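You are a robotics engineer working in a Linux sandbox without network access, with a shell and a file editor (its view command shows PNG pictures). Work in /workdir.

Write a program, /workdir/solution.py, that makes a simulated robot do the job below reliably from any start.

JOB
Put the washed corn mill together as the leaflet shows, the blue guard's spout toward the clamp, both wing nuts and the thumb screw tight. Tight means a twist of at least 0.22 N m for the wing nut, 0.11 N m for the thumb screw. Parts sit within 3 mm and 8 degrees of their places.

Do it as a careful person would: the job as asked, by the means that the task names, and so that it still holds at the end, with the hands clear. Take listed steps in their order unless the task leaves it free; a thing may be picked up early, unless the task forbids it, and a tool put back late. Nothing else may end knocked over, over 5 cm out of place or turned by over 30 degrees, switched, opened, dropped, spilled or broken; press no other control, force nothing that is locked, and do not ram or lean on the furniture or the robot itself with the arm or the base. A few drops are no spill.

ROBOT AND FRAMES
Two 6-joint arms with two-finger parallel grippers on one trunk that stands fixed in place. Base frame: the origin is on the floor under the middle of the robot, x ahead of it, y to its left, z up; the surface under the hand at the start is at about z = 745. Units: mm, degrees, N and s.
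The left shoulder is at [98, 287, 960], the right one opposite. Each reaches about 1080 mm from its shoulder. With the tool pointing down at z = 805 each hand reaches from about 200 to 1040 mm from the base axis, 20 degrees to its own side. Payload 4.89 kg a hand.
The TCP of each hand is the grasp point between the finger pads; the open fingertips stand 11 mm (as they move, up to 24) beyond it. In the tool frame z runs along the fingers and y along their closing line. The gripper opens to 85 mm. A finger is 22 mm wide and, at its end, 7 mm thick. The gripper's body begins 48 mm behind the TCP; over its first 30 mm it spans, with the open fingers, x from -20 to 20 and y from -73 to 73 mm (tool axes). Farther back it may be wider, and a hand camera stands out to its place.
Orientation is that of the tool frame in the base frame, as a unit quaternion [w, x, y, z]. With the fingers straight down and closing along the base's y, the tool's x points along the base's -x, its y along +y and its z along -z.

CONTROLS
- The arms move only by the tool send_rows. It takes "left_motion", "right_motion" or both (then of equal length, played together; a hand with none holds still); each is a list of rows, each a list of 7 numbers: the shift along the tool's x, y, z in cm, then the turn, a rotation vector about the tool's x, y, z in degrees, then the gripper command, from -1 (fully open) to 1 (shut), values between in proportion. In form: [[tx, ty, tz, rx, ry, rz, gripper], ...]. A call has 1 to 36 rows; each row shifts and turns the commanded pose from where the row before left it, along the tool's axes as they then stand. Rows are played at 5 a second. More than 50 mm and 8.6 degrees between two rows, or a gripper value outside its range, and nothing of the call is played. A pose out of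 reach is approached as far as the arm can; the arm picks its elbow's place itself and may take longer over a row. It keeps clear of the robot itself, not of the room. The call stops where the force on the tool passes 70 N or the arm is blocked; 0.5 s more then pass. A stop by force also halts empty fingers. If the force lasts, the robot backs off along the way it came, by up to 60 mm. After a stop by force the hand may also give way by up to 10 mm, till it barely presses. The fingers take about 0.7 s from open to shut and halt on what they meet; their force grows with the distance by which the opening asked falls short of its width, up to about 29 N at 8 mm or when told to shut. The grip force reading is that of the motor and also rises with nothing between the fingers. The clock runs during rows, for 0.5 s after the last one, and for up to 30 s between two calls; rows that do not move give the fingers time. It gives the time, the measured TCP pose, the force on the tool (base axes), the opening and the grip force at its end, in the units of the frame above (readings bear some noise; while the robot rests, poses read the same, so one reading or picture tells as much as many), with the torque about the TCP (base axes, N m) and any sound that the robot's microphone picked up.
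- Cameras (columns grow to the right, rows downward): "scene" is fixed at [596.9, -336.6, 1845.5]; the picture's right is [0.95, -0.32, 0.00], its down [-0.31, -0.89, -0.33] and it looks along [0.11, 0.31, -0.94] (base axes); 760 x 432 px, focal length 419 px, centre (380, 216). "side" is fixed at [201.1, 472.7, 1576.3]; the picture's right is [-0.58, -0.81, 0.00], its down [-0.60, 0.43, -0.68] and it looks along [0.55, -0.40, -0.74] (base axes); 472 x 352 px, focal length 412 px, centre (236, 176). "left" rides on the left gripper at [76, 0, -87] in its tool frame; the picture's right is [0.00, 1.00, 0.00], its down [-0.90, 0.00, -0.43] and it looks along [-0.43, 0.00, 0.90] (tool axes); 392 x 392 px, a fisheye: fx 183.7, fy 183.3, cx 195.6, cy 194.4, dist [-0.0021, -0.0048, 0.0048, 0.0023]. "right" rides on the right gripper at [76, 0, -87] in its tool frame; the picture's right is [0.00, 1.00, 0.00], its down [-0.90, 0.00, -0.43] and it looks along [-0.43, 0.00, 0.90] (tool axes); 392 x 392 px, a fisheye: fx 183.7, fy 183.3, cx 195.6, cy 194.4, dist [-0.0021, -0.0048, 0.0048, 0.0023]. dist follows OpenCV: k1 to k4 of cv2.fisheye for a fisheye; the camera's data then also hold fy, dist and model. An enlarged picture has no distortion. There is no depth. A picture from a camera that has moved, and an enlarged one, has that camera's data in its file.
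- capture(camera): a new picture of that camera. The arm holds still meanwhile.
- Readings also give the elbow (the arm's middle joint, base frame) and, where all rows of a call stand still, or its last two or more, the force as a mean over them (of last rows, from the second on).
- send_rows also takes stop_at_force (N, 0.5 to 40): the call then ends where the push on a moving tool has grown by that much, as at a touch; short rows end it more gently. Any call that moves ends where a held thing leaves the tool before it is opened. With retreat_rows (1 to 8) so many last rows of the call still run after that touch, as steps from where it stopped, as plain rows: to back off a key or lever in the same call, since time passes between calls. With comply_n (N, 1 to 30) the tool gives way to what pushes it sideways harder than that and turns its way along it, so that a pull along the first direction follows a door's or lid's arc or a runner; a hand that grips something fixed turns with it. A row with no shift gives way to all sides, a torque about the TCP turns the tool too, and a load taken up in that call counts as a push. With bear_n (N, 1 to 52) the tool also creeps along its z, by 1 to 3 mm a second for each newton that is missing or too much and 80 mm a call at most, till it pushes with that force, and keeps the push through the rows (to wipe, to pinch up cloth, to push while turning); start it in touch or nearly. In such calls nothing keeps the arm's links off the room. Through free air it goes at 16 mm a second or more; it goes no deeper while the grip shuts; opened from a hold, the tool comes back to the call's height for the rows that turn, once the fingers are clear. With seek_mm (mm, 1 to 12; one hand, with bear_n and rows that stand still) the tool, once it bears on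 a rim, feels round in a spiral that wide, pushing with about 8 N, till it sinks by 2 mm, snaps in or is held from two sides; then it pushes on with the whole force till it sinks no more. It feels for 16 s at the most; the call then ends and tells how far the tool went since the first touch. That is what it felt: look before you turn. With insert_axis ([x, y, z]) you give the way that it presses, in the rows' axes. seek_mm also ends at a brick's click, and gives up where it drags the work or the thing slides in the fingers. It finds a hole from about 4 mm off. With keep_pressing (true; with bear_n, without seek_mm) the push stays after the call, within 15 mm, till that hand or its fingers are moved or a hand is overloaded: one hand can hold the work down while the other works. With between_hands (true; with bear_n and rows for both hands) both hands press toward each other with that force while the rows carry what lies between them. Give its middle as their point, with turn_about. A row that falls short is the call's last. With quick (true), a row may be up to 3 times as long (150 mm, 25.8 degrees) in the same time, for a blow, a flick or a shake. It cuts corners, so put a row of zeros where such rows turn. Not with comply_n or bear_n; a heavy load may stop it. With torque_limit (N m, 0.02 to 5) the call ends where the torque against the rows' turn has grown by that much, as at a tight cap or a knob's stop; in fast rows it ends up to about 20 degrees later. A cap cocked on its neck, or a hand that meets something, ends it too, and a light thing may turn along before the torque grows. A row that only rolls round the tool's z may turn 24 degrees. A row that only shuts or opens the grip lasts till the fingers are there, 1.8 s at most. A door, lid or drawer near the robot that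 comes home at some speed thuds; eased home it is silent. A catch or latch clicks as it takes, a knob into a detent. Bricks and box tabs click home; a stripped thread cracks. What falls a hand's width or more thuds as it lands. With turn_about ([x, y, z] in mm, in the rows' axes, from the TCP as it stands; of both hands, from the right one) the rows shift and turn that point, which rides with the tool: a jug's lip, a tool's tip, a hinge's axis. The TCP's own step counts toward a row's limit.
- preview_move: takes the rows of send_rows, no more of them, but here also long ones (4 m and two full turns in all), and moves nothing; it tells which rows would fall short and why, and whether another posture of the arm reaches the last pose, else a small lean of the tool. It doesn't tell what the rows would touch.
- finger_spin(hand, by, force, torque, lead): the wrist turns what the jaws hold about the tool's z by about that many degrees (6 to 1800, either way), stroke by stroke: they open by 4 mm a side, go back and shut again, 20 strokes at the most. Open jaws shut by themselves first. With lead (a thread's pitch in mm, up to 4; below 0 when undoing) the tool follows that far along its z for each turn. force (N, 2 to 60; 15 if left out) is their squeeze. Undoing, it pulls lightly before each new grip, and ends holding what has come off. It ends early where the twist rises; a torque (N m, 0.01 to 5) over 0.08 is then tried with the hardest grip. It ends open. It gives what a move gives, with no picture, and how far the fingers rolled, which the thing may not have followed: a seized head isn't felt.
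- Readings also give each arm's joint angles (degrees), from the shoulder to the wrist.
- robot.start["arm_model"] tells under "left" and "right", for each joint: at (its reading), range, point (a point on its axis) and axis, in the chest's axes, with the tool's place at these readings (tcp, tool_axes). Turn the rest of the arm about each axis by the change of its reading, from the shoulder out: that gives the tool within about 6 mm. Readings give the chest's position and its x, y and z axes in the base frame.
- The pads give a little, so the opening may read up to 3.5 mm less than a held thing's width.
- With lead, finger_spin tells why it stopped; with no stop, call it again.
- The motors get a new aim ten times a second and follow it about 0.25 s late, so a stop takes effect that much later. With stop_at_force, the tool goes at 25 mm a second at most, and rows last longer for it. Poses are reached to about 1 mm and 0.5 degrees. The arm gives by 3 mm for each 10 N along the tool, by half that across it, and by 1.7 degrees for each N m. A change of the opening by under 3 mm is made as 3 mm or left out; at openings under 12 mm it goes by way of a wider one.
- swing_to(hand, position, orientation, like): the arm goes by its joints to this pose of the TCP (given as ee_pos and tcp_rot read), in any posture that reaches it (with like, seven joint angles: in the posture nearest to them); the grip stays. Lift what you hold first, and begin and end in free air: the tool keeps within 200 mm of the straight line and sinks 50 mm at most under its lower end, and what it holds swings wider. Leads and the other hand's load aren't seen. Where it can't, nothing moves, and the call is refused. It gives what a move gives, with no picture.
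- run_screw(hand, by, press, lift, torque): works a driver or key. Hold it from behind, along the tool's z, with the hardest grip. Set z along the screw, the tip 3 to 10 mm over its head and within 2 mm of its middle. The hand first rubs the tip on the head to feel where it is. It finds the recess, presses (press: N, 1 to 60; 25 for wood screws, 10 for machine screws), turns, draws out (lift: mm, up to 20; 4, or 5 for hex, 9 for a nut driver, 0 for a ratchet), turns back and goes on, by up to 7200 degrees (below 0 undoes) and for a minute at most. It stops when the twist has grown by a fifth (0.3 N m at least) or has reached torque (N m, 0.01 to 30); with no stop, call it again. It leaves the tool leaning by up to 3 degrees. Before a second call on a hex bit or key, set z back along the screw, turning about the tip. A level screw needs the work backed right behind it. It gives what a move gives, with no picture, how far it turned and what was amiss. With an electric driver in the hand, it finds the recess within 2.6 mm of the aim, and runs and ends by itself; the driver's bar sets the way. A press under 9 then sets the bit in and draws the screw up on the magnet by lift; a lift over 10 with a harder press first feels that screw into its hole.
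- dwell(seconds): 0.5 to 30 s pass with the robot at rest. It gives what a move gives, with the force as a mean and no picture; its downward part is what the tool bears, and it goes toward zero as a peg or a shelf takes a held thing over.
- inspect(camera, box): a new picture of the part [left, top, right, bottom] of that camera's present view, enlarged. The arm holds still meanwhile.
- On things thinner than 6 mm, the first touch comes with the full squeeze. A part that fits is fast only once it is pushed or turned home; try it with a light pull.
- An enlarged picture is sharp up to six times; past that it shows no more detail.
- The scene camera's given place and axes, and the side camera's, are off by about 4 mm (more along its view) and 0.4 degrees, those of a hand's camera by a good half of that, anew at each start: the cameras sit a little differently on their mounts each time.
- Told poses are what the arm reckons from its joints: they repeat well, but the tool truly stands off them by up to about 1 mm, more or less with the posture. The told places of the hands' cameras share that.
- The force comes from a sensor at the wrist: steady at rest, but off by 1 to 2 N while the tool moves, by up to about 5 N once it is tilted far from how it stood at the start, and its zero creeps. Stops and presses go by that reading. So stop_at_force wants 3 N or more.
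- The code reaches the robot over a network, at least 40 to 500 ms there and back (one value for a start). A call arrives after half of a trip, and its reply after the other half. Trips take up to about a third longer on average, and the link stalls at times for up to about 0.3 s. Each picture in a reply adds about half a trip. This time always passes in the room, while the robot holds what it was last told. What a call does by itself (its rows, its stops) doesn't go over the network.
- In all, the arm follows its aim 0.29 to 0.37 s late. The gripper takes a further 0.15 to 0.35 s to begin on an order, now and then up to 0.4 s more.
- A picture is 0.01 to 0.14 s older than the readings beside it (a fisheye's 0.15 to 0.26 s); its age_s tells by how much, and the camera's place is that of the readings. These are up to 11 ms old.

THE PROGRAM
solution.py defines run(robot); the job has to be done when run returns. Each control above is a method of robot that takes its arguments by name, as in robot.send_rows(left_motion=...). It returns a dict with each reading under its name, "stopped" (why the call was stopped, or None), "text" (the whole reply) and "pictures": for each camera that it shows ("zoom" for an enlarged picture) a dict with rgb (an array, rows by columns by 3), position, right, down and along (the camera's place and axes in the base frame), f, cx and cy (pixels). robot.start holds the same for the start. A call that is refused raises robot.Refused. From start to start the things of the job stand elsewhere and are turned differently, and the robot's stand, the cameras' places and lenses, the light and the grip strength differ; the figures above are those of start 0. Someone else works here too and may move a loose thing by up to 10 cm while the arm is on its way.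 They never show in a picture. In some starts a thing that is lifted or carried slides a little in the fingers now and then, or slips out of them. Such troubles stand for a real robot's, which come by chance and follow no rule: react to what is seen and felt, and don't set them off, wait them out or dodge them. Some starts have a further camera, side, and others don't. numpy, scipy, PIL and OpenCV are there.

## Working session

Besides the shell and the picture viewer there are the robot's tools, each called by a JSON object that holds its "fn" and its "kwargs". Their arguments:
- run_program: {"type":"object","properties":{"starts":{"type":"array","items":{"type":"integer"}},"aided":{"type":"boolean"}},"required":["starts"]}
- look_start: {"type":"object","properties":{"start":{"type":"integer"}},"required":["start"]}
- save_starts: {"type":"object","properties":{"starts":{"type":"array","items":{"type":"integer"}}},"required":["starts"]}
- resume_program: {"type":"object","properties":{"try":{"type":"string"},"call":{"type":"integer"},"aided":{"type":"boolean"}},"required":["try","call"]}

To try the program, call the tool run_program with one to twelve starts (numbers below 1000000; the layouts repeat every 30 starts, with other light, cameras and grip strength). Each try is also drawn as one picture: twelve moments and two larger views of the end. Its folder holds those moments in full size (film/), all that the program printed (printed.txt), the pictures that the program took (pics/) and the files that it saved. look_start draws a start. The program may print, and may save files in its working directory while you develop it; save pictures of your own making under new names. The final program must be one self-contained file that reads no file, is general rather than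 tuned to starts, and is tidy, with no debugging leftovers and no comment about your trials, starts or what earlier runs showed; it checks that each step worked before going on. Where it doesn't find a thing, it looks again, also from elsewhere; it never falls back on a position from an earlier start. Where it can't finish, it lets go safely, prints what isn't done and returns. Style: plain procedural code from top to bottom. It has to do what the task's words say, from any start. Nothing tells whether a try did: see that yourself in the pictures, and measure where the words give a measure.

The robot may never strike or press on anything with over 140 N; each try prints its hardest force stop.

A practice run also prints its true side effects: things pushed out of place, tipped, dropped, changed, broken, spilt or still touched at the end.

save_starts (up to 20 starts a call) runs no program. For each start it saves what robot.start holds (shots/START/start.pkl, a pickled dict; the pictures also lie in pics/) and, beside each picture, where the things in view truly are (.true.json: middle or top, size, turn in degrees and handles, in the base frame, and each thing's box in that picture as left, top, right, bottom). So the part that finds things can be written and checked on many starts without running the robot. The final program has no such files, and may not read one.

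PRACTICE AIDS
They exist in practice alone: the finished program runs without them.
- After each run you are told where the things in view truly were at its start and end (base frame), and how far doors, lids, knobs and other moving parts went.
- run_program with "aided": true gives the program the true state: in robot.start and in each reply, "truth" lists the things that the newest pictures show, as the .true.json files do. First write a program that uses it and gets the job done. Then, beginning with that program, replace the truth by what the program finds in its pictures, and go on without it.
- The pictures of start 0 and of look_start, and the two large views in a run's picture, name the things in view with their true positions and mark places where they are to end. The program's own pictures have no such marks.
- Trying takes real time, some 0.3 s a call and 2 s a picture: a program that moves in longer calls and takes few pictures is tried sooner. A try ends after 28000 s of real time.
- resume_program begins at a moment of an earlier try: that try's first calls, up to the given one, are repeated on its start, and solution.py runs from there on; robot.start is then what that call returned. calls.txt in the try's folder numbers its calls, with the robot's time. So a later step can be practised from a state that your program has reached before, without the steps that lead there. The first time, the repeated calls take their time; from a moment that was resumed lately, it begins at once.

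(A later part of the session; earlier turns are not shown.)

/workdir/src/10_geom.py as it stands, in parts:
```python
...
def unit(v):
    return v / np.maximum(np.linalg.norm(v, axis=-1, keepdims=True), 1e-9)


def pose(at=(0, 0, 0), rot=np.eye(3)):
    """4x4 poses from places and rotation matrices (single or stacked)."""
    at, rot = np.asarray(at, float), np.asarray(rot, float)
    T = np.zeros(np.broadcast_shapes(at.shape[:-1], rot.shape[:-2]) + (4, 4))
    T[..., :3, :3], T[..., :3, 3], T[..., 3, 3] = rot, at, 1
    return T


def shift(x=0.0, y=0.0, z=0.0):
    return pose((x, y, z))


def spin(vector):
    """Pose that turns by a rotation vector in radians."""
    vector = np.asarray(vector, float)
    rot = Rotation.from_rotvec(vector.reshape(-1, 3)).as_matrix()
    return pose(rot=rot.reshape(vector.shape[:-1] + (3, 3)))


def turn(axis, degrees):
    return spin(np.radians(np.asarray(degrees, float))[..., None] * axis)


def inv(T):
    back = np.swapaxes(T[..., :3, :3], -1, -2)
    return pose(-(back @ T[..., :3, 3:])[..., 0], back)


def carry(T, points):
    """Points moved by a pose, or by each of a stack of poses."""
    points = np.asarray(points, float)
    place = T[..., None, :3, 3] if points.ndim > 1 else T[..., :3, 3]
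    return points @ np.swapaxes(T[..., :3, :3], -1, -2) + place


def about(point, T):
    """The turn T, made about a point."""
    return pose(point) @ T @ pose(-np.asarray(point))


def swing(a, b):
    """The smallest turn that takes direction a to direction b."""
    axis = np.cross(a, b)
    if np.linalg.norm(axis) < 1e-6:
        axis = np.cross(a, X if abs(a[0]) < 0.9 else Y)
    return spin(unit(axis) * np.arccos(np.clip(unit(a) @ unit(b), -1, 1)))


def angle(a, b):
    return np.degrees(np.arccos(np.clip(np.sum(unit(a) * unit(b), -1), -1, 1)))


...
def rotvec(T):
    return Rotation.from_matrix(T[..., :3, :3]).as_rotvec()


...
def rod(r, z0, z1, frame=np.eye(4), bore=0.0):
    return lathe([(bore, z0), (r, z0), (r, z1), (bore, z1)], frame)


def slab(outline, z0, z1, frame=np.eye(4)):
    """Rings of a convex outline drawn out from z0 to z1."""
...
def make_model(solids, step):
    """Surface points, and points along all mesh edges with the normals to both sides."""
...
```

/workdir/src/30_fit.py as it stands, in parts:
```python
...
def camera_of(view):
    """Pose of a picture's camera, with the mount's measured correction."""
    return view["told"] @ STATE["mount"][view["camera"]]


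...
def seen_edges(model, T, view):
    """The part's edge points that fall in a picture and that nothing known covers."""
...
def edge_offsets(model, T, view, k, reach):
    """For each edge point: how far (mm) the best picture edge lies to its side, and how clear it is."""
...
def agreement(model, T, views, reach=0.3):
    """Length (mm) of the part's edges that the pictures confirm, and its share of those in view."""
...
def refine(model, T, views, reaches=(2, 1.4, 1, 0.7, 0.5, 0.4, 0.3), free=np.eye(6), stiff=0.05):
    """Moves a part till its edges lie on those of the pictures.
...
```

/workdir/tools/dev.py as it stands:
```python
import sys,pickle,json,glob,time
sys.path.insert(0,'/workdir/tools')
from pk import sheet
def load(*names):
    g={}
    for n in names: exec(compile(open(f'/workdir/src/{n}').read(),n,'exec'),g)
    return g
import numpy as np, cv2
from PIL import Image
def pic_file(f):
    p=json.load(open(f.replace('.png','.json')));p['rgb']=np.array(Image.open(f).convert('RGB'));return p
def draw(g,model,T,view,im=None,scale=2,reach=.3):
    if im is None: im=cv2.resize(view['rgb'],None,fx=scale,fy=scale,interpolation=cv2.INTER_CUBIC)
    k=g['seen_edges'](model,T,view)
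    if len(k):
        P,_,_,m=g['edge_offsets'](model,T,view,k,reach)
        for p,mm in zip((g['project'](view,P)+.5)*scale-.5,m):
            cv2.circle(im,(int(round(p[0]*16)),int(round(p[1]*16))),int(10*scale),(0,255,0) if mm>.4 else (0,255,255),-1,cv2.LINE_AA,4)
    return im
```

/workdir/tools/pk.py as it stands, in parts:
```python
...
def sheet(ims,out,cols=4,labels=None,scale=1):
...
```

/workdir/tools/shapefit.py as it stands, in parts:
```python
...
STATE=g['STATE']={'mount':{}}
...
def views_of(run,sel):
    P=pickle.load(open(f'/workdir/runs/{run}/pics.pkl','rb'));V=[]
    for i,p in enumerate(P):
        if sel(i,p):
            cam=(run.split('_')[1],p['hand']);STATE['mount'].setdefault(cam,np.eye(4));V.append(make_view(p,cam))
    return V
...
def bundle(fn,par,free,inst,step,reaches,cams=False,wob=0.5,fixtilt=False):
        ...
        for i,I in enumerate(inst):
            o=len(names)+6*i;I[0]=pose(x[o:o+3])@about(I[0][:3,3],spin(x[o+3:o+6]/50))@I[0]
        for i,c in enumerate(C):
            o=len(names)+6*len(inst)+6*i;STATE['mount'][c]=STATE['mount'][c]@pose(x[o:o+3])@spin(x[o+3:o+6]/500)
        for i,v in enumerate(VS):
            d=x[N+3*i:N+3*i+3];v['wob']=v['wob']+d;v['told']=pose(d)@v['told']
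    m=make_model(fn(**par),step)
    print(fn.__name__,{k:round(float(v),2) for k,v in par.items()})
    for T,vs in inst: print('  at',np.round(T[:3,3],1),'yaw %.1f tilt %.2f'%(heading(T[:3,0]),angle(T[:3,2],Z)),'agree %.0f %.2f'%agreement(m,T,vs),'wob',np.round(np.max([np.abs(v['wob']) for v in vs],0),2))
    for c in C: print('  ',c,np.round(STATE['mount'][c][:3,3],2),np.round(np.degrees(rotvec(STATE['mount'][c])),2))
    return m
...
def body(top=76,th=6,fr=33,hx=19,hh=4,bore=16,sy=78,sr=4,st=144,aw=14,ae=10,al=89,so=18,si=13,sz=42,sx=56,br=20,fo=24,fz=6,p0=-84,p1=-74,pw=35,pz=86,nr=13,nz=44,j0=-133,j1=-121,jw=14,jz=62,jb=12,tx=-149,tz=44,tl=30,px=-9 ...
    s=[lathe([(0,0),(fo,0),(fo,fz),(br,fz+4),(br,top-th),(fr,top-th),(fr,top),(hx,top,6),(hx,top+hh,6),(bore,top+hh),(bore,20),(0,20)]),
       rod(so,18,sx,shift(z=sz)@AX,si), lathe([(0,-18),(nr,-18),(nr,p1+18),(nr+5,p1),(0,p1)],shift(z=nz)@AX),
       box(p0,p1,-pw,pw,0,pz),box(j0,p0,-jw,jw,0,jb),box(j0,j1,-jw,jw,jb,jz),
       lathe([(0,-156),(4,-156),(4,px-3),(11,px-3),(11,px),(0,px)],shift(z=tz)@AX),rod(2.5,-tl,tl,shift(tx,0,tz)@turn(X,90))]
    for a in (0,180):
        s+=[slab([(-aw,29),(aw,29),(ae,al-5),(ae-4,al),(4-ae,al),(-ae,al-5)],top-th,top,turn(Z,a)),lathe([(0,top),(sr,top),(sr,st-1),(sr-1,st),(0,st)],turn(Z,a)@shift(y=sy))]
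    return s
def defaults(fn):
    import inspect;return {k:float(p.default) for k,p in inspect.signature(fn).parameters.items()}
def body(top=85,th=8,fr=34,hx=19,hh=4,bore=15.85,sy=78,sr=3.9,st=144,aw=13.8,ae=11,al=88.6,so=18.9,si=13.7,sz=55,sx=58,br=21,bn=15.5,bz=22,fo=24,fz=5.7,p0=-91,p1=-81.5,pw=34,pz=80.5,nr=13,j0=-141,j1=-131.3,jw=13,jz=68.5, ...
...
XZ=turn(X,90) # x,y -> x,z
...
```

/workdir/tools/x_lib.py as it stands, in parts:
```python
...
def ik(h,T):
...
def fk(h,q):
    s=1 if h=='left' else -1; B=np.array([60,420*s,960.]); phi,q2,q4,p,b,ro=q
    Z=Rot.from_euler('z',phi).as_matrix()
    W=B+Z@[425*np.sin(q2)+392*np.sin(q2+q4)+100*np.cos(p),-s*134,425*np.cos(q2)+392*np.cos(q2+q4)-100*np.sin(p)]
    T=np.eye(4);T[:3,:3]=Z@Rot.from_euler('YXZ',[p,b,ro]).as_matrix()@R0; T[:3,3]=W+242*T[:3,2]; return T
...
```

View /workdir/tmp/a.png

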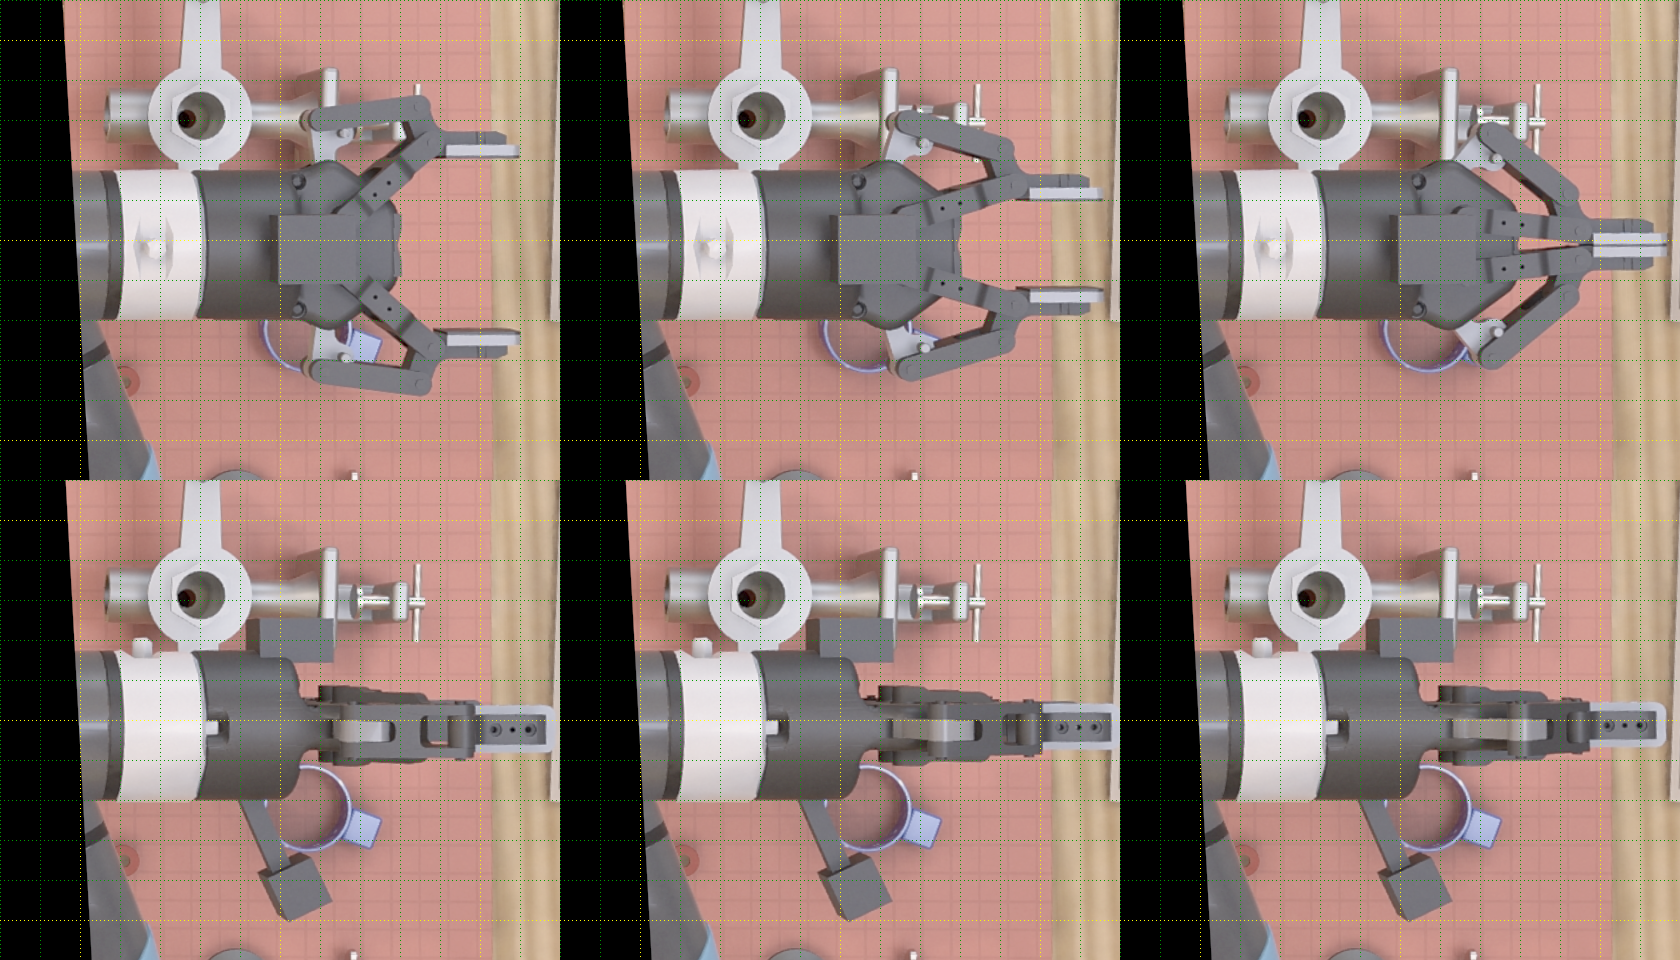

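View /workdir/tmp/b.png

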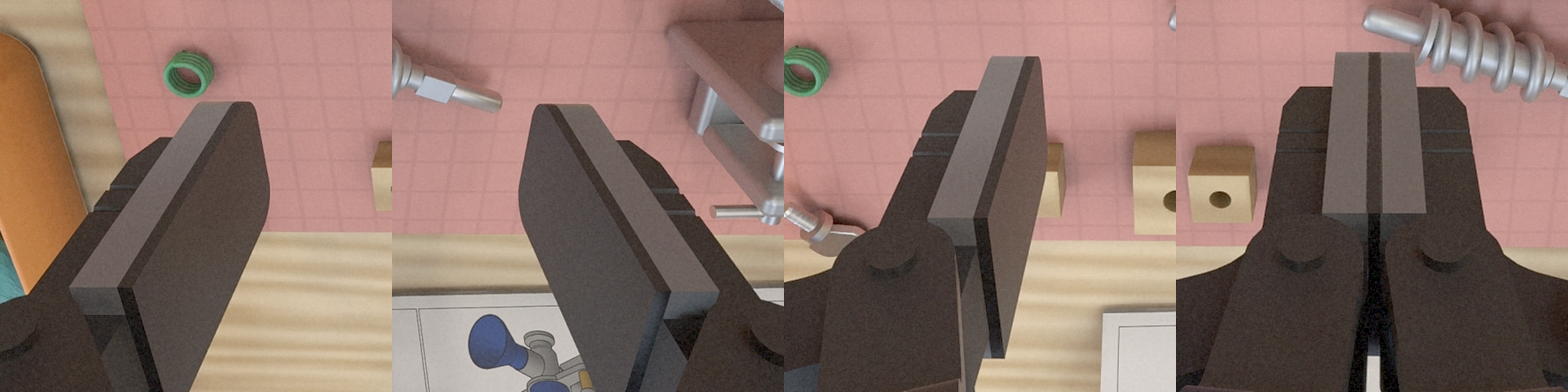

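```bash
cd /workdir; cat >> tools/shapefit.py <<'EOF'
def pad(w=11,t=7.5,L=37.5,r=4):
    a=np.radians(np.arange(0,91,22.5));o=[(w-r+r*np.cos(b),-r+r*np.sin(b)) for b in a]
    o=[(w,-L)]+o+[(-x,z) for x,z in o[::-1]]+[(-w,-L)]
    return [slab(o,-t,0,XZ)]
def yoke(er=12.3,ei=4.3,eh=10,w=8,t=7,y0=37,y1=31,z1=42,y2=22,z2=48,cr=12,ci=4,c0=37,c1=51,y3=24,z3=38,y4=19,z4=41,y5=30):
    s=[rod(cr,c0,c1,bore=ci)]
    lo=[(67,0),(y5,0),(y3,z3),(y4,z4),(10,z4)];hi=[(67,t),(y0,t),(y1,z1),(y2,z2),(10,z2)]
    for a in(90,-90):
        F=turn(Z,a)
        rings=[[(l[0],0,l[1])]*4 for l in lo[:1]]+[[(l[0],-w,l[1]),(l[0],w,l[1]),(h[0],w,h[1]),(h[0],-w,h[1])] for l,h in zip(lo,hi)]+[[(10,0,z4)]*4]
        s+=[rod(er,0,eh,F@shift(78),ei),carry(F,np.array(rings,float))]
    return s
EOF
cat > tmp/v.py <<'EOF'
from shapefit import *
inst=[]
for run,c,y in (('006_start16',[795,-13],-178),('006_start9',[836,-21],-1)):
  for h in('left','right'):
    inst.append([pose(c+[754])@turn(Z,y)@shift(48),views_of(run,lambda i,p:p['tag']=='body' and p['hand']==h)])
par=defaults(body)
m=bundle(body,par,[],inst,1.5,(4,3,2,1.5,1,.7,.5,.4,.3),cams=True,fixtilt=True,wob=.3)
pickle.dump(STATE['mount'],open('tmp/mount.pkl','wb'))
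tip=lambda w:24.3-57.15+np.sqrt(57.15**2-(w/2-5)**2)
inst=[];info=[]
for run in('006_start16','006_start9'):
    P=[p for p in pickle.load(open(f'runs/{run}/pics.pkl','rb')) if p['tag']=='finger']
    V=views_of(run,lambda i,p:p['tag']=='finger')
    for i,(p,v) in enumerate(zip(P,V)):
        if i%9 in(0,1,4,5):
            sg=-1 if i%9%2==0 else 1;w=p['opening']
            T=p['tool']@shift(0,sg*w/2,tip(w))@turn(Z,0 if sg>0 else 180);inst.append([T,[v]]);info.append((run,p['hand'],w,sg,p['tool'],T))
par=defaults(pad);m=make_model(pad(),.5)
for I,(run,h,w,sg,Tt,T0) in zip(inst,info):
    C=camera_of(I[1][0]);ray=unit(T0[:3,3]-C[:3,3]);B=swing(Z,ray)[:3,:2]
    I[0]=refine(m,I[0],I[1],(4,3,2,1.5,1,.7,.5,.3),free=np.r_[B,np.zeros((3,2))])
    print(run,h,w,sg,np.round((I[0][:3,3]-T0[:3,3])@Tt[:3,:3],2),agreement(m,I[0],I[1]))
sheet([draw(g,m,I[0],I[1][0],scale=1) for I in inst[:4]],'tmp/a.png')
EOF
./py tmp/v.py | cut -c1-200
```

```text
body {'top': 85.0, 'th': 8.0, 'fr': 34.0, 'hx': 19.0, 'hh': 4.0, 'bore': 15.85, 'sy': 78.0, 'sr': 3.9, 'st': 144.0, 'aw': 13.8, 'ae': 11.0, 'al': 88.6, 'so': 18.9, 'si': 13.7, 'sz': 55.0, 'sx': 58.0, 
  at [747.4 -13.7 754.1] yaw -178.2 tilt 0.00 agree 13053 0.61 wob [0.08 0.07 0.04]
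  at [746.8 -15.7 752.9] yaw -178.3 tilt 0.00 agree 13632 0.63 wob [0.08 0.12 0.14]
  at [882.4 -23.1 753.4] yaw -1.0 tilt 0.00 agree 5952 0.62 wob [0.03 0.02 0.01]
  at [883.5 -20.7 753.5] yaw -0.8 tilt 0.00 agree 6998 0.60 wob [0.03 0.02 0.03]
   ('start16', 'left') [-0.9   1.51  2.6 ] [ 0.22  0.44 -0.12]
   ('start16', 'right') [-0.38  0.3   0.47] [ 0.06  0.12 -0.31]
   ('start9', 'left') [-1.36 -0.94 -2.51] [-0.16 -0.09  0.37]
   ('start9', 'right') [-0.57 -0.47  0.27] [-0.04  0.05 -0.12]
006_start16 right 85.2 -1 [ 0.34 -0.91 -0.12] (np.float64(101.54845961094252), np.float64(0.5959416643834655))
006_start16 right 85.2 1 [-0.22 -1.24  0.39] (np.float64(104.08220508854686), np.float64(0.6173321772748924))
006_start16 right 41.9 -1 [-0.21 -1.3  -0.38] (np.float64(119.0022766820273), np.float64(0.6140468353045785))
006_start16 right 41.9 1 [-0.52 -1.05 -0.14] (np.float64(121.44818461499682), np.float64(0.6305720904205443))
006_start16 left 85.2 -1 [0.16 0.21 0.22] (np.float64(78.26625928734565), np.float64(0.4658705909961051))
006_start16 left 85.2 1 [ 0.05 -0.24  0.14] (np.float64(98.93212305404877), np.float64(0.5867860204866475))
006_start16 left 42.5 -1 [-0.12  0.16 -0.05] (np.float64(120.76029165534462), np.float64(0.6231181199966183))
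006_start16 left 42.5 1 [-0.14 -0.21 -0.05] (np.float64(116.93886610815095), np.float64(0.6071592217453321))
006_start9 right 85.2 -1 [0.45 1.42 1.  ] (np.float64(94.69291427990895), np.float64(0.5557095908445361))
006_start9 right 85.2 1 [1.01 1.21 0.28] (np.float64(79.87063038132764), np.float64(0.47542041893647413))
006_start9 right 42.5 -1 [0.34 1.02 0.44] (np.float64(128.3899022130282), np.float64(0.6624865955264613))
006_start9 right 42.5 1 [0.63 0.87 0.27] (np.float64(118.80792336407248), np.float64(0.6168635688684968))
006_start9 left 85.2 -1 [ 0.92 -0.44  0.54] (np.float64(97.43201480413553), np.float64(0.5717841244374151))
006_start9 left 85.2 1 [ 0.7  -0.51  0.78] (np.float64(105.41580180866981), np.float64(0.607934266485985))
006_start9 left 42.5 -1 [ 0.64 -0.41  0.38] (np.float64(117.09861931368837), np.float64(0.6042240418662971))
006_start9 left 42.5 1 [ 0.56 -0.57  0.52] (np.float64(103.55923297530501), np.float64(0.5376907215747924))
```

View /workdir/tmp/a.png

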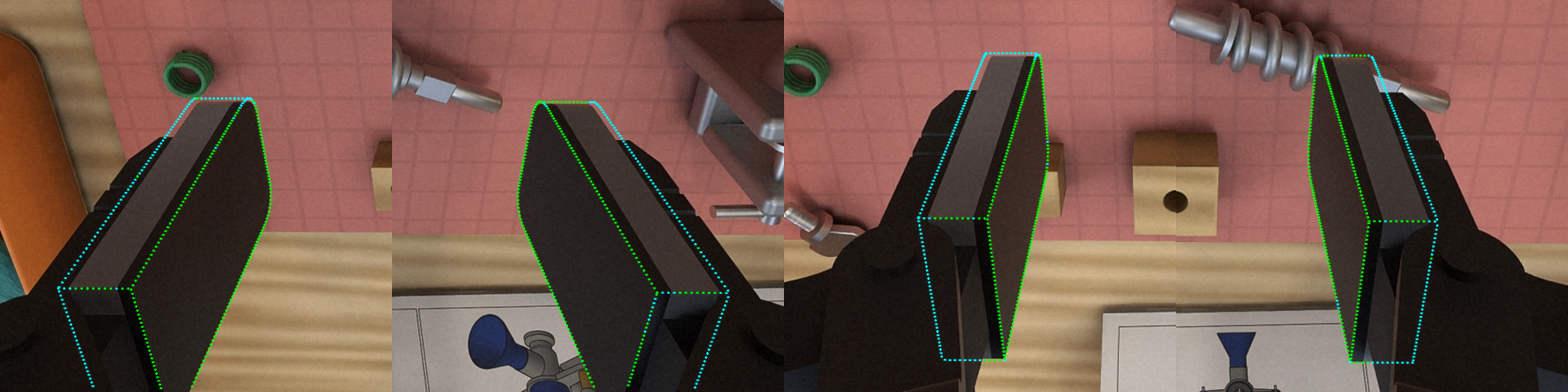

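```bash
cd /workdir; cat > tmp/v.py <<'EOF'
from shapefit import *
import x_lib
STATE['mount'].update(pickle.load(open('tmp/mount.pkl','rb')))
tip=lambda w:24.3-57.15+np.sqrt(57.15**2-(w/2-5)**2)
mb=make_model(body(),1.5);mp=make_model(pad(t=6.5),.5)
def twists(h,T):
    q=x_lib.ik(h,T);out=[]
    for d in np.array([[1,0,0,0,0,0],[0,1,0,1,0,0],[0,0,1,1,0,0],[0,0,0,1,0,0],[0,0,0,0,1,0]])*1e-4:
        D=x_lib.fk(h,q+d)@inv(x_lib.fk(h,q));out.append(np.r_[D[:3,3],rotvec(D)]/1e-4)
    return np.array(out)
M0=dict(STATE['mount'])
for usej in (0,1):
 for run,c,y in (('006_start16',[795,-13],-178),('006_start9',[836,-21],-1)):
  for h in('left','right'):
    P=[p for p in pickle.load(open(f'runs/{run}/pics.pkl','rb')) if p['hand']==h];V=views_of(run,lambda i,p:p['hand']==h);cam=V[0]['camera'];STATE['mount'][cam]=M0[cam]
    F=[(v,p['tool']@shift(0,sg*p['opening']/2,tip(p['opening']))@turn(Z,0 if sg>0 else 180)) for (p,v,sg) in ((P[0],V[0],-1),(P[1],V[1],1),(P[4],V[4],-1),(P[5],V[5],1))]
    Bv=[(v,twists(h,p['tool']),v['told'].copy()) for p,v in zip(P,V) if p['tag']=='body']
    T=refine(mb,pose(c+[754])@turn(Z,y)@shift(48),[b[0] for b in Bv]);dq=np.zeros(5);mm=np.zeros(6)
    for reach in (1.5,1.5,1,1,.7,.5,.4,.3,.3):
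        Js=[];G=[];W=[]
        for v,m,TT,tw in [(v,mp,Tf,None) for v,Tf in F]+[(v,mb,T,tw) for v,tw,_ in Bv]:
            k=seen_edges(m,TT,v);Pp,side,off,mer=edge_offsets(m,TT,v,k,reach);J=np.zeros((len(k),17));Cm=camera_of(v);s=side@Cm[:3,:3];p=carry(inv(Cm),Pp)
            J[:,:3]=-s;J[:,3:6]=-np.cross(p,s)/500
            if tw is not None:
                J[:,6:9]=side;J[:,9:12]=np.cross(Pp-T[:3,3],side)/50
                J[:,12:]=-usej*(side@tw[:,:3].T+np.cross(Pp,side)@tw[:,3:].T)/1000
            Js.append(J);G.append(off);W.append(mer**.5)
        J=np.concatenate(Js);G=np.concatenate(G);W=np.concatenate(W);w=W;pr=np.r_[np.full(12,.01),np.full(5,1.)];cur=np.r_[np.zeros(12),dq]
        for _ in range(4):
            x=np.linalg.solve(J.T@(J*w[:,None])+np.diag(pr),J.T@(w*G)-pr*cur);w=W/(1+((G-J@x)/(.5*reach))**2)
        STATE['mount'][cam]=STATE['mount'][cam]@pose(x[:3])@spin(x[3:6]/500);T=pose(x[6:9])@about(T[:3,3],spin(x[9:12]/50))@T;dq+=x[12:]
        for v,tw,t0 in Bv: d=dq@tw/1000;v['told']=pose(d[:3])@spin(d[3:])@t0
    res=[np.linalg.norm((refine(mb,T,[v],(.5,.4,.3),free=np.r_[swing(Z,T[:3,3]-camera_of(v)[:3,3])[:3,:2],np.zeros((3,2))])-T)[:3,3]) for v,_,_ in Bv]
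    print(usej,run,h,T[:3,3].round(1),'tilt %.2f'%angle(T[:3,2],Z),'dq',np.degrees(dq/1000).round(2),'mount',STATE['mount'][cam][:3,3].round(1),np.degrees(rotvec(STATE['mount'][cam])).round(2),'ag %.3f %.3f'%(agreement(mb,T,[b[0] for b in Bv])[1],np.mean([agreement(mp,Tf,[v])[1] for v,Tf in F])),np.round(res,2))
EOF
./py tmp/v.py | cut -c1-260
```

```text
0 006_start16 left [747.6 -13.7 754.2] tilt 0.14 dq [0. 0. 0. 0. 0.] mount [-0.9  1.3  2.1] [ 0.14  0.43 -0.11] ag 0.606 0.743 [0.17 0.12 0.26 0.25 0.16 0.1  0.21 0.13 0.18 0.14]
0 006_start16 right [746.8 -16.1 752.9] tilt 0.28 dq [0. 0. 0. 0. 0.] mount [1.2 0.3 0.3] [ 0.06 -0.15 -0.42] ag 0.592 0.722 [0.24 0.42 0.39 0.31 0.22 0.28 0.11 0.4  0.57 0.13]
0 006_start9 left [882.2 -23.2 753.4] tilt 0.13 dq [0. 0. 0. 0. 0.] mount [-0.8  0.1 -2.6] [ 0.02 -0.18  0.24] ag 0.608 0.720 [0.06 0.16 0.04 0.27 0.17]
0 006_start9 right [883.4 -20.5 753.5] tilt 0.22 dq [0. 0. 0. 0. 0.] mount [-1.8 -0.2  0.1] [-0.    0.22  0.09] ag 0.582 0.562 [0.06 0.16 0.03 0.03 0.23 0.27]
1 006_start16 left [748.1 -13.6 754.8] tilt 0.21 dq [-0.   -0.01 -0.06  0.03  0.02] mount [-0.8  1.3  2.1] [ 0.13  0.43 -0.1 ] ag 0.612 0.747 [0.14 0.22 0.17 0.11 0.02 0.06 0.18 0.1  0.14 0.2 ]
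1 006_start16 right [747.3 -15.2 753.6] tilt 0.24 dq [ 0.   -0.01 -0.06 -0.01  0.06] mount [1.  0.2 0.4] [ 0.04 -0.06 -0.52] ag 0.604 0.718 [0.26 0.25 0.36 0.24 0.18 0.09 0.08 0.5  0.45 0.24]
1 006_start9 left [882.3 -23.2 753.1] tilt 0.14 dq [ 0.    0.03 -0.03  0.01  0.  ] mount [-0.8  0.1 -2.6] [ 0.03 -0.16  0.23] ag 0.610 0.719 [0.06 0.11 0.03 0.24 0.2 ]
1 006_start9 right [883.3 -20.4 753.4] tilt 0.24 dq [ 0.    0.02 -0.02  0.01  0.01] mount [-1.8 -0.2  0. ] [-0.01  0.23  0.09] ag 0.582 0.561 [0.09 0.11 0.02 0.04 0.26 0.23]
```

```bash
cd /workdir; ls; ls src tools tmp runs; wc -l src/*.py tools/*.py
```

```text
pics
py
runs
shots
solution.py
src
start0
tmp
tools
runs:
002_start0
003_start0
004_start0
005_start16
005_start2
005_start5
006_start16
006_start9

src:
10_geom.py
30_fit.py

tmp:
a.png
b.png
body.pkl
c.png
mount.pkl
v.py
v2.py

tools:
dev.py
mont.py
pk.py
shapefit.py
truth.py
x_lib.py
x_lib2.py
  161 src/10_geom.py
  126 src/30_fit.py
   19 tools/dev.py
   15 tools/mont.py
   16 tools/pk.py
  129 tools/shapefit.py
   16 tools/truth.py
   77 tools/x_lib.py
   35 tools/x_lib2.py
  594 total
```

```bash
cd /workdir; cat src/10_geom.py src/30_fit.py
```

```text
import cv2
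import numpy as np
from scipy import ndimage
from scipy.spatial.transform import Rotation

# ---------------------------------------------------------------- poses

X, Y, Z = np.eye(3)


def unit(v):
    return v / np.maximum(np.linalg.norm(v, axis=-1, keepdims=True), 1e-9)


def pose(at=(0, 0, 0), rot=np.eye(3)):
    """4x4 poses from places and rotation matrices (single or stacked)."""
    at, rot = np.asarray(at, float), np.asarray(rot, float)
    T = np.zeros(np.broadcast_shapes(at.shape[:-1], rot.shape[:-2]) + (4, 4))
    T[..., :3, :3], T[..., :3, 3], T[..., 3, 3] = rot, at, 1
    return T


def shift(x=0.0, y=0.0, z=0.0):
    return pose((x, y, z))


def spin(vector):
    """Pose that turns by a rotation vector in radians."""
    vector = np.asarray(vector, float)
    rot = Rotation.from_rotvec(vector.reshape(-1, 3)).as_matrix()
    return pose(rot=rot.reshape(vector.shape[:-1] + (3, 3)))


def turn(axis, degrees):
    return spin(np.radians(np.asarray(degrees, float))[..., None] * axis)


def inv(T):
    back = np.swapaxes(T[..., :3, :3], -1, -2)
    return pose(-(back @ T[..., :3, 3:])[..., 0], back)


def carry(T, points):
    """Points moved by a pose, or by each of a stack of poses."""
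    points = np.asarray(points, float)
    place = T[..., None, :3, 3] if points.ndim > 1 else T[..., :3, 3]
    return points @ np.swapaxes(T[..., :3, :3], -1, -2) + place


def about(point, T):
    """The turn T, made about a point."""
    return pose(point) @ T @ pose(-np.asarray(point))


def swing(a, b):
    """The smallest turn that takes direction a to direction b."""
    axis = np.cross(a, b)
    if np.linalg.norm(axis) < 1e-6:
        axis = np.cross(a, X if abs(a[0]) < 0.9 else Y)
    return spin(unit(axis) * np.arccos(np.clip(unit(a) @ unit(b), -1, 1)))


def angle(a, b):
    return np.degrees(np.arccos(np.clip(np.sum(unit(a) * unit(b), -1), -1, 1)))


def heading(v):
    return np.degrees(np.arctan2(v[..., 1], v[..., 0]))


def wrap(degrees, period=360):
    return (degrees + period / 2) % period - period / 2


def rotvec(T):
    return Rotation.from_matrix(T[..., :3, :3]).as_rotvec()


# ---------------------------------------------------------------- solids


def lathe(profile, frame=np.eye(4)):
    """Rings of a turned solid. A profile point is (radius, z) or (half flats, z, sides)."""
    a = np.radians(np.arange(48) * 7.5)
    rings = []
    for r, z, *sides in profile:
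        if sides:
            r = r / np.cos(wrap(a, 2 * np.pi / sides[0]))
        rings.append(np.stack([r * np.cos(a), r * np.sin(a), np.full(48, float(z))], 1))
    return carry(frame, np.array(rings))


def rod(r, z0, z1, frame=np.eye(4), bore=0.0):
    return lathe([(bore, z0), (r, z0), (r, z1), (bore, z1)], frame)


def slab(outline, z0, z1, frame=np.eye(4)):
    """Rings of a convex outline drawn out from z0 to z1."""
    outline = np.array(outline, float)
    middle = np.broadcast_to(outline.mean(0), outline.shape)
    rings = [np.c_[xy, np.full(len(xy), float(z))]
             for xy, z in ((middle, z0), (outline, z0), (outline, z1), (middle, z1))]
    return carry(frame, np.array(rings))


def box(x0, x1, y0, y1, z0, z1, frame=np.eye(4)):
    return slab([(x0, y0), (x1, y0), (x1, y1), (x0, y1)], z0, z1, frame)


def coil(r, wire, z0, z1, turns, start=0.0):
    """Rings of a wire wound round the z axis."""
    t = np.linspace(0, 1, int(abs(turns) * 24) + 1)
    a, b = np.radians(start + 360 * turns * t)[:, None], np.radians(np.arange(18) * 20)
    size = np.where((t > 0) & (t < 1), wire, 0)[:, None]
    radius = r + size * np.cos(b)
    return np.stack([radius * np.cos(a), radius * np.sin(a),
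                     (z0 + (z1 - z0) * t)[:, None] + size * np.sin(b)], -1)


def thin(points, cell):
    """One point of each occupied cell of a grid."""
    key = np.floor(points / cell).astype(np.int64) @ [1, 4096, 4096 ** 2]
    return points[np.unique(key, return_index=True)[1]]


def skin_of(solids, step):
    """Points on the surfaces of solids, about a step apart."""
    points = []
    for rings in solids:
        for a, b in zip(rings, np.roll(rings, -1, 0)):
            a2, b2 = np.roll(a, -1, 0), np.roll(b, -1, 0)
            n = [int(np.linalg.norm(d, axis=-1).max() / step * 1.3) + 2
                 for d in (b - a, np.r_[a2 - a, b2 - b])]
            u = np.linspace(0, 1, n[0])[:, None, None, None]
            v = np.linspace(0, 1, n[1])[:, None, None]
            points.append(((a + (a2 - a) * v) * (1 - u) + (b + (b2 - b) * v) * u).reshape(-1, 3))
    return thin(np.concatenate(points), step)


def make_model(solids, step):
    """Surface points, and points along all mesh edges with the normals to both sides."""
    edges = []
    for v in solids:
        up, on = np.roll(v, -1, 0), np.roll(v, -1, 1)
        area = np.cross(on - up, np.roll(up, -1, 1) - v)
        area *= np.sign(np.sum(area * (v - v.mean((0, 1)))))
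        normal = unit(area) * (np.linalg.norm(area, axis=-1, keepdims=True) > 1e-6)
        edges += [np.stack([v, end, normal, np.roll(normal, 1, k)], -2).reshape(-1, 4, 3)
                  for k, end in ((0, on), (1, up))]
    a, b, n1, n2 = np.concatenate(edges).transpose(1, 0, 2)
    bend = angle(n1, n2)
    real = (bend > 2) & (np.linalg.norm(n1, axis=1) * np.linalg.norm(n2, axis=1) > 0.5)
    length = np.linalg.norm(b - a, axis=1) * real
    total = np.cumsum(length)
    s = np.arange(0.6 * step, total[-1], 1.2 * step)
    k = np.searchsorted(total, s)
    skin = skin_of(solids, 0.7 * step)
    middle = (skin.min(0) + skin.max(0)) / 2
    return dict(at=b[k] + unit(a - b)[k] * (total[k] - s)[:, None], along=unit(b - a)[k],
                n1=n1[k], n2=n2[k], sharp=bend[k] > 28, step=step, skin=skin, middle=middle,
                radius=np.linalg.norm(skin - middle, axis=1).max())


# ---------------------------------------------------------------- fitting models to pictures


def camera_of(view):
    """Pose of a picture's camera, with the mount's measured correction."""
    return view["told"] @ STATE["mount"][view["camera"]]


def make_view(picture, camera):
    rot = np.array([picture["right"], picture["down"], picture["along"]], float).T
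    told = pose(picture["position"], Rotation.from_matrix(rot).as_matrix())
    tone = cv2.GaussianBlur(np.log(picture["rgb"].astype(np.float32) + 25), (0, 0), 0.8)
    return dict(camera=camera, told=told, f=picture["f"], c=np.array([picture["cx"], picture["cy"]]) - 0.5,
                rgb=picture["rgb"], tone=tone, cover=np.zeros((0, 3)))


def project(view, points):
    local = carry(inv(camera_of(view)), points)
    return local[..., :2] / np.maximum(local[..., 2:], 1) * view["f"] + view["c"]


def in_picture(view, pixels, margin=3):
    size = np.array(view["rgb"].shape[1::-1])
    return np.all((pixels > margin) & (pixels < size - 1 - margin), -1)


def unhidden(points, blockers, eye, target, cell):
    """Which points the eye sees past the blockers (surface points less than a cell apart)."""
    frame = inv(pose(eye) @ swing(Z, target - eye))
    scale = np.linalg.norm(target - eye) / cell
    p, b = carry(frame, points), carry(frame, blockers)
    b = b[b[:, 2] > 5]
    spot = p[:, :2] / p[:, 2:] * scale
    low = spot.min(0) - 2
    spot = (spot - low).astype(int)
    cells = np.floor(b[:, :2] / b[:, 2:] * scale - low).astype(int)
    depth = np.full(np.minimum(spot.max(0) + 3, 1500), 1e6, np.float32)
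    inside = np.all((cells >= 0) & (cells < depth.shape), 1)
    np.minimum.at(depth, tuple(cells[inside].T), b[inside, 2].astype(np.float32))
    depth = cv2.dilate(depth, np.ones((3, 3)))
    return p[:, 2] < depth[tuple(np.minimum(spot, np.array(depth.shape) - 1).T)] + 1.2 * cell


def outline(model, eye):
    """Indices of the model's edge points that an eye at this place in its frame sees."""
    ray = eye - model["at"]
    front1, front2 = (np.einsum("ij,ij->i", ray, model[n]) > 0 for n in ("n1", "n2"))
    k = np.flatnonzero(np.where(model["sharp"], front1 | front2, front1 != front2))
    k = k[np.abs(np.sum(unit(ray[k]) * model["along"][k], 1)) < 0.94]
    return k[unhidden(model["at"][k], model["skin"], eye, model["middle"], model["step"])]


def seen_edges(model, T, view):
    """The part's edge points that fall in a picture and that nothing known covers."""
    eye = camera_of(view)[:3, 3]
    k = outline(model, carry(inv(T), eye))
    k = k[in_picture(view, project(view, carry(T, model["at"][k])))]
    if len(k) and len(view["cover"]):
        k = k[unhidden(carry(T, model["at"][k]), view["cover"], eye, carry(T, model["middle"]), 2.0)]
    return k


def edge_offsets(model, T, view, k, reach):
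    """For each edge point: how far (mm) the best picture edge lies to its side, and how clear it is."""
    points = carry(T, model["at"][k])
    ray = points - camera_of(view)[:3, 3]
    along = model["along"][k] @ T[:3, :3].T
    side = unit(np.cross(along, ray))
    pixel = project(view, points)
    tangent = unit(project(view, points + 0.1 * along) - pixel)
    normal = tangent[:, ::-1] * [-1, 1]
    gain = np.sum((project(view, points + 0.1 * side) - pixel) * normal, 1) / 0.1
    n = int(np.clip(2 * reach * np.median(np.abs(gain)), 3, 40)) + 2
    steps = np.arange(-n, n + 1)
    grid = pixel[:, None] + steps[:, None] * normal[:, None]
    lines = [cv2.remap(view["tone"], (grid + d * tangent[:, None]).astype(np.float32), None,
                       cv2.INTER_LINEAR, borderMode=cv2.BORDER_REPLICATE) for d in (-2.5, 0, 2.5)]
    line = sum(lines) / 3
    slope = np.linalg.norm(line[:, 2:] - line[:, :-2], axis=-1)
    slant = np.linalg.norm(lines[2] - lines[0], axis=-1)[:, 2:-2] * 0.4
    before, here, after = slope[:, :-2], slope[:, 1:-1], slope[:, 2:]
    clear = np.clip((here - 1.5 * slant - 0.03) / 0.09, 0, 1) * ((here >= before) & (here > after))
    exact = steps[2:-2] + np.clip(0.5 * (before - after) / np.minimum(before - 2 * here + after, -1e-6), -1, 1)
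    offset = exact / gain[:, None]
    spread = np.maximum(reach, 1.0 / np.abs(gain))[:, None]
    merit = clear * np.exp(-0.5 * (offset / spread) ** 2)
    best = np.arange(len(k)), np.argmax(merit * (1 + np.minimum(here, 0.5)), 1)
    return points, side, offset[best], merit[best]


def agreement(model, T, views, reach=0.3):
    """Length (mm) of the part's edges that the pictures confirm, and its share of those in view."""
    found = total = 0
    for view in views:
        k = seen_edges(model, T, view)
        if len(k):
            found += edge_offsets(model, T, view, k, reach)[3].sum()
            total += len(k)
    return found * 1.2 * model["step"], found / max(total, 1)


def refine(model, T, views, reaches=(2, 1.4, 1, 0.7, 0.5, 0.4, 0.3), free=np.eye(6), stiff=0.05):
    """Moves a part till its edges lie on those of the pictures.

    free: columns are the allowed motions (shift, then turn about its middle) in base axes."""
    for round_, reach in enumerate(reaches):
        if round_ % 3 == 0:
            seen = [seen_edges(model, T, view) for view in views]
        middle = carry(T, model["middle"])
        rows, gaps, weights = [np.zeros((0, 6))], [[]], [[]]
        for view, k in zip(views, seen):
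            if len(k):
                points, side, offset, merit = edge_offsets(model, T, view, k, reach)
                rows.append(np.c_[side, np.cross(points - middle, side) / model["radius"]])
                gaps.append(offset)
                weights.append(merit ** 0.5)
        J, gap, weight = np.concatenate(rows) @ free, np.concatenate(gaps), np.concatenate(weights)
        w = weight
        for _ in range(4):
            move = np.linalg.solve(J.T @ (J * w[:, None]) + stiff * np.eye(J.shape[1]), J.T @ (w * gap))
            w = weight / (1 + ((gap - J @ move) / (0.5 * reach)) ** 2)
        move = free @ move
        T = pose(move[:3]) @ about(middle, spin(move[3:] / model["radius"])) @ T
    return T
```

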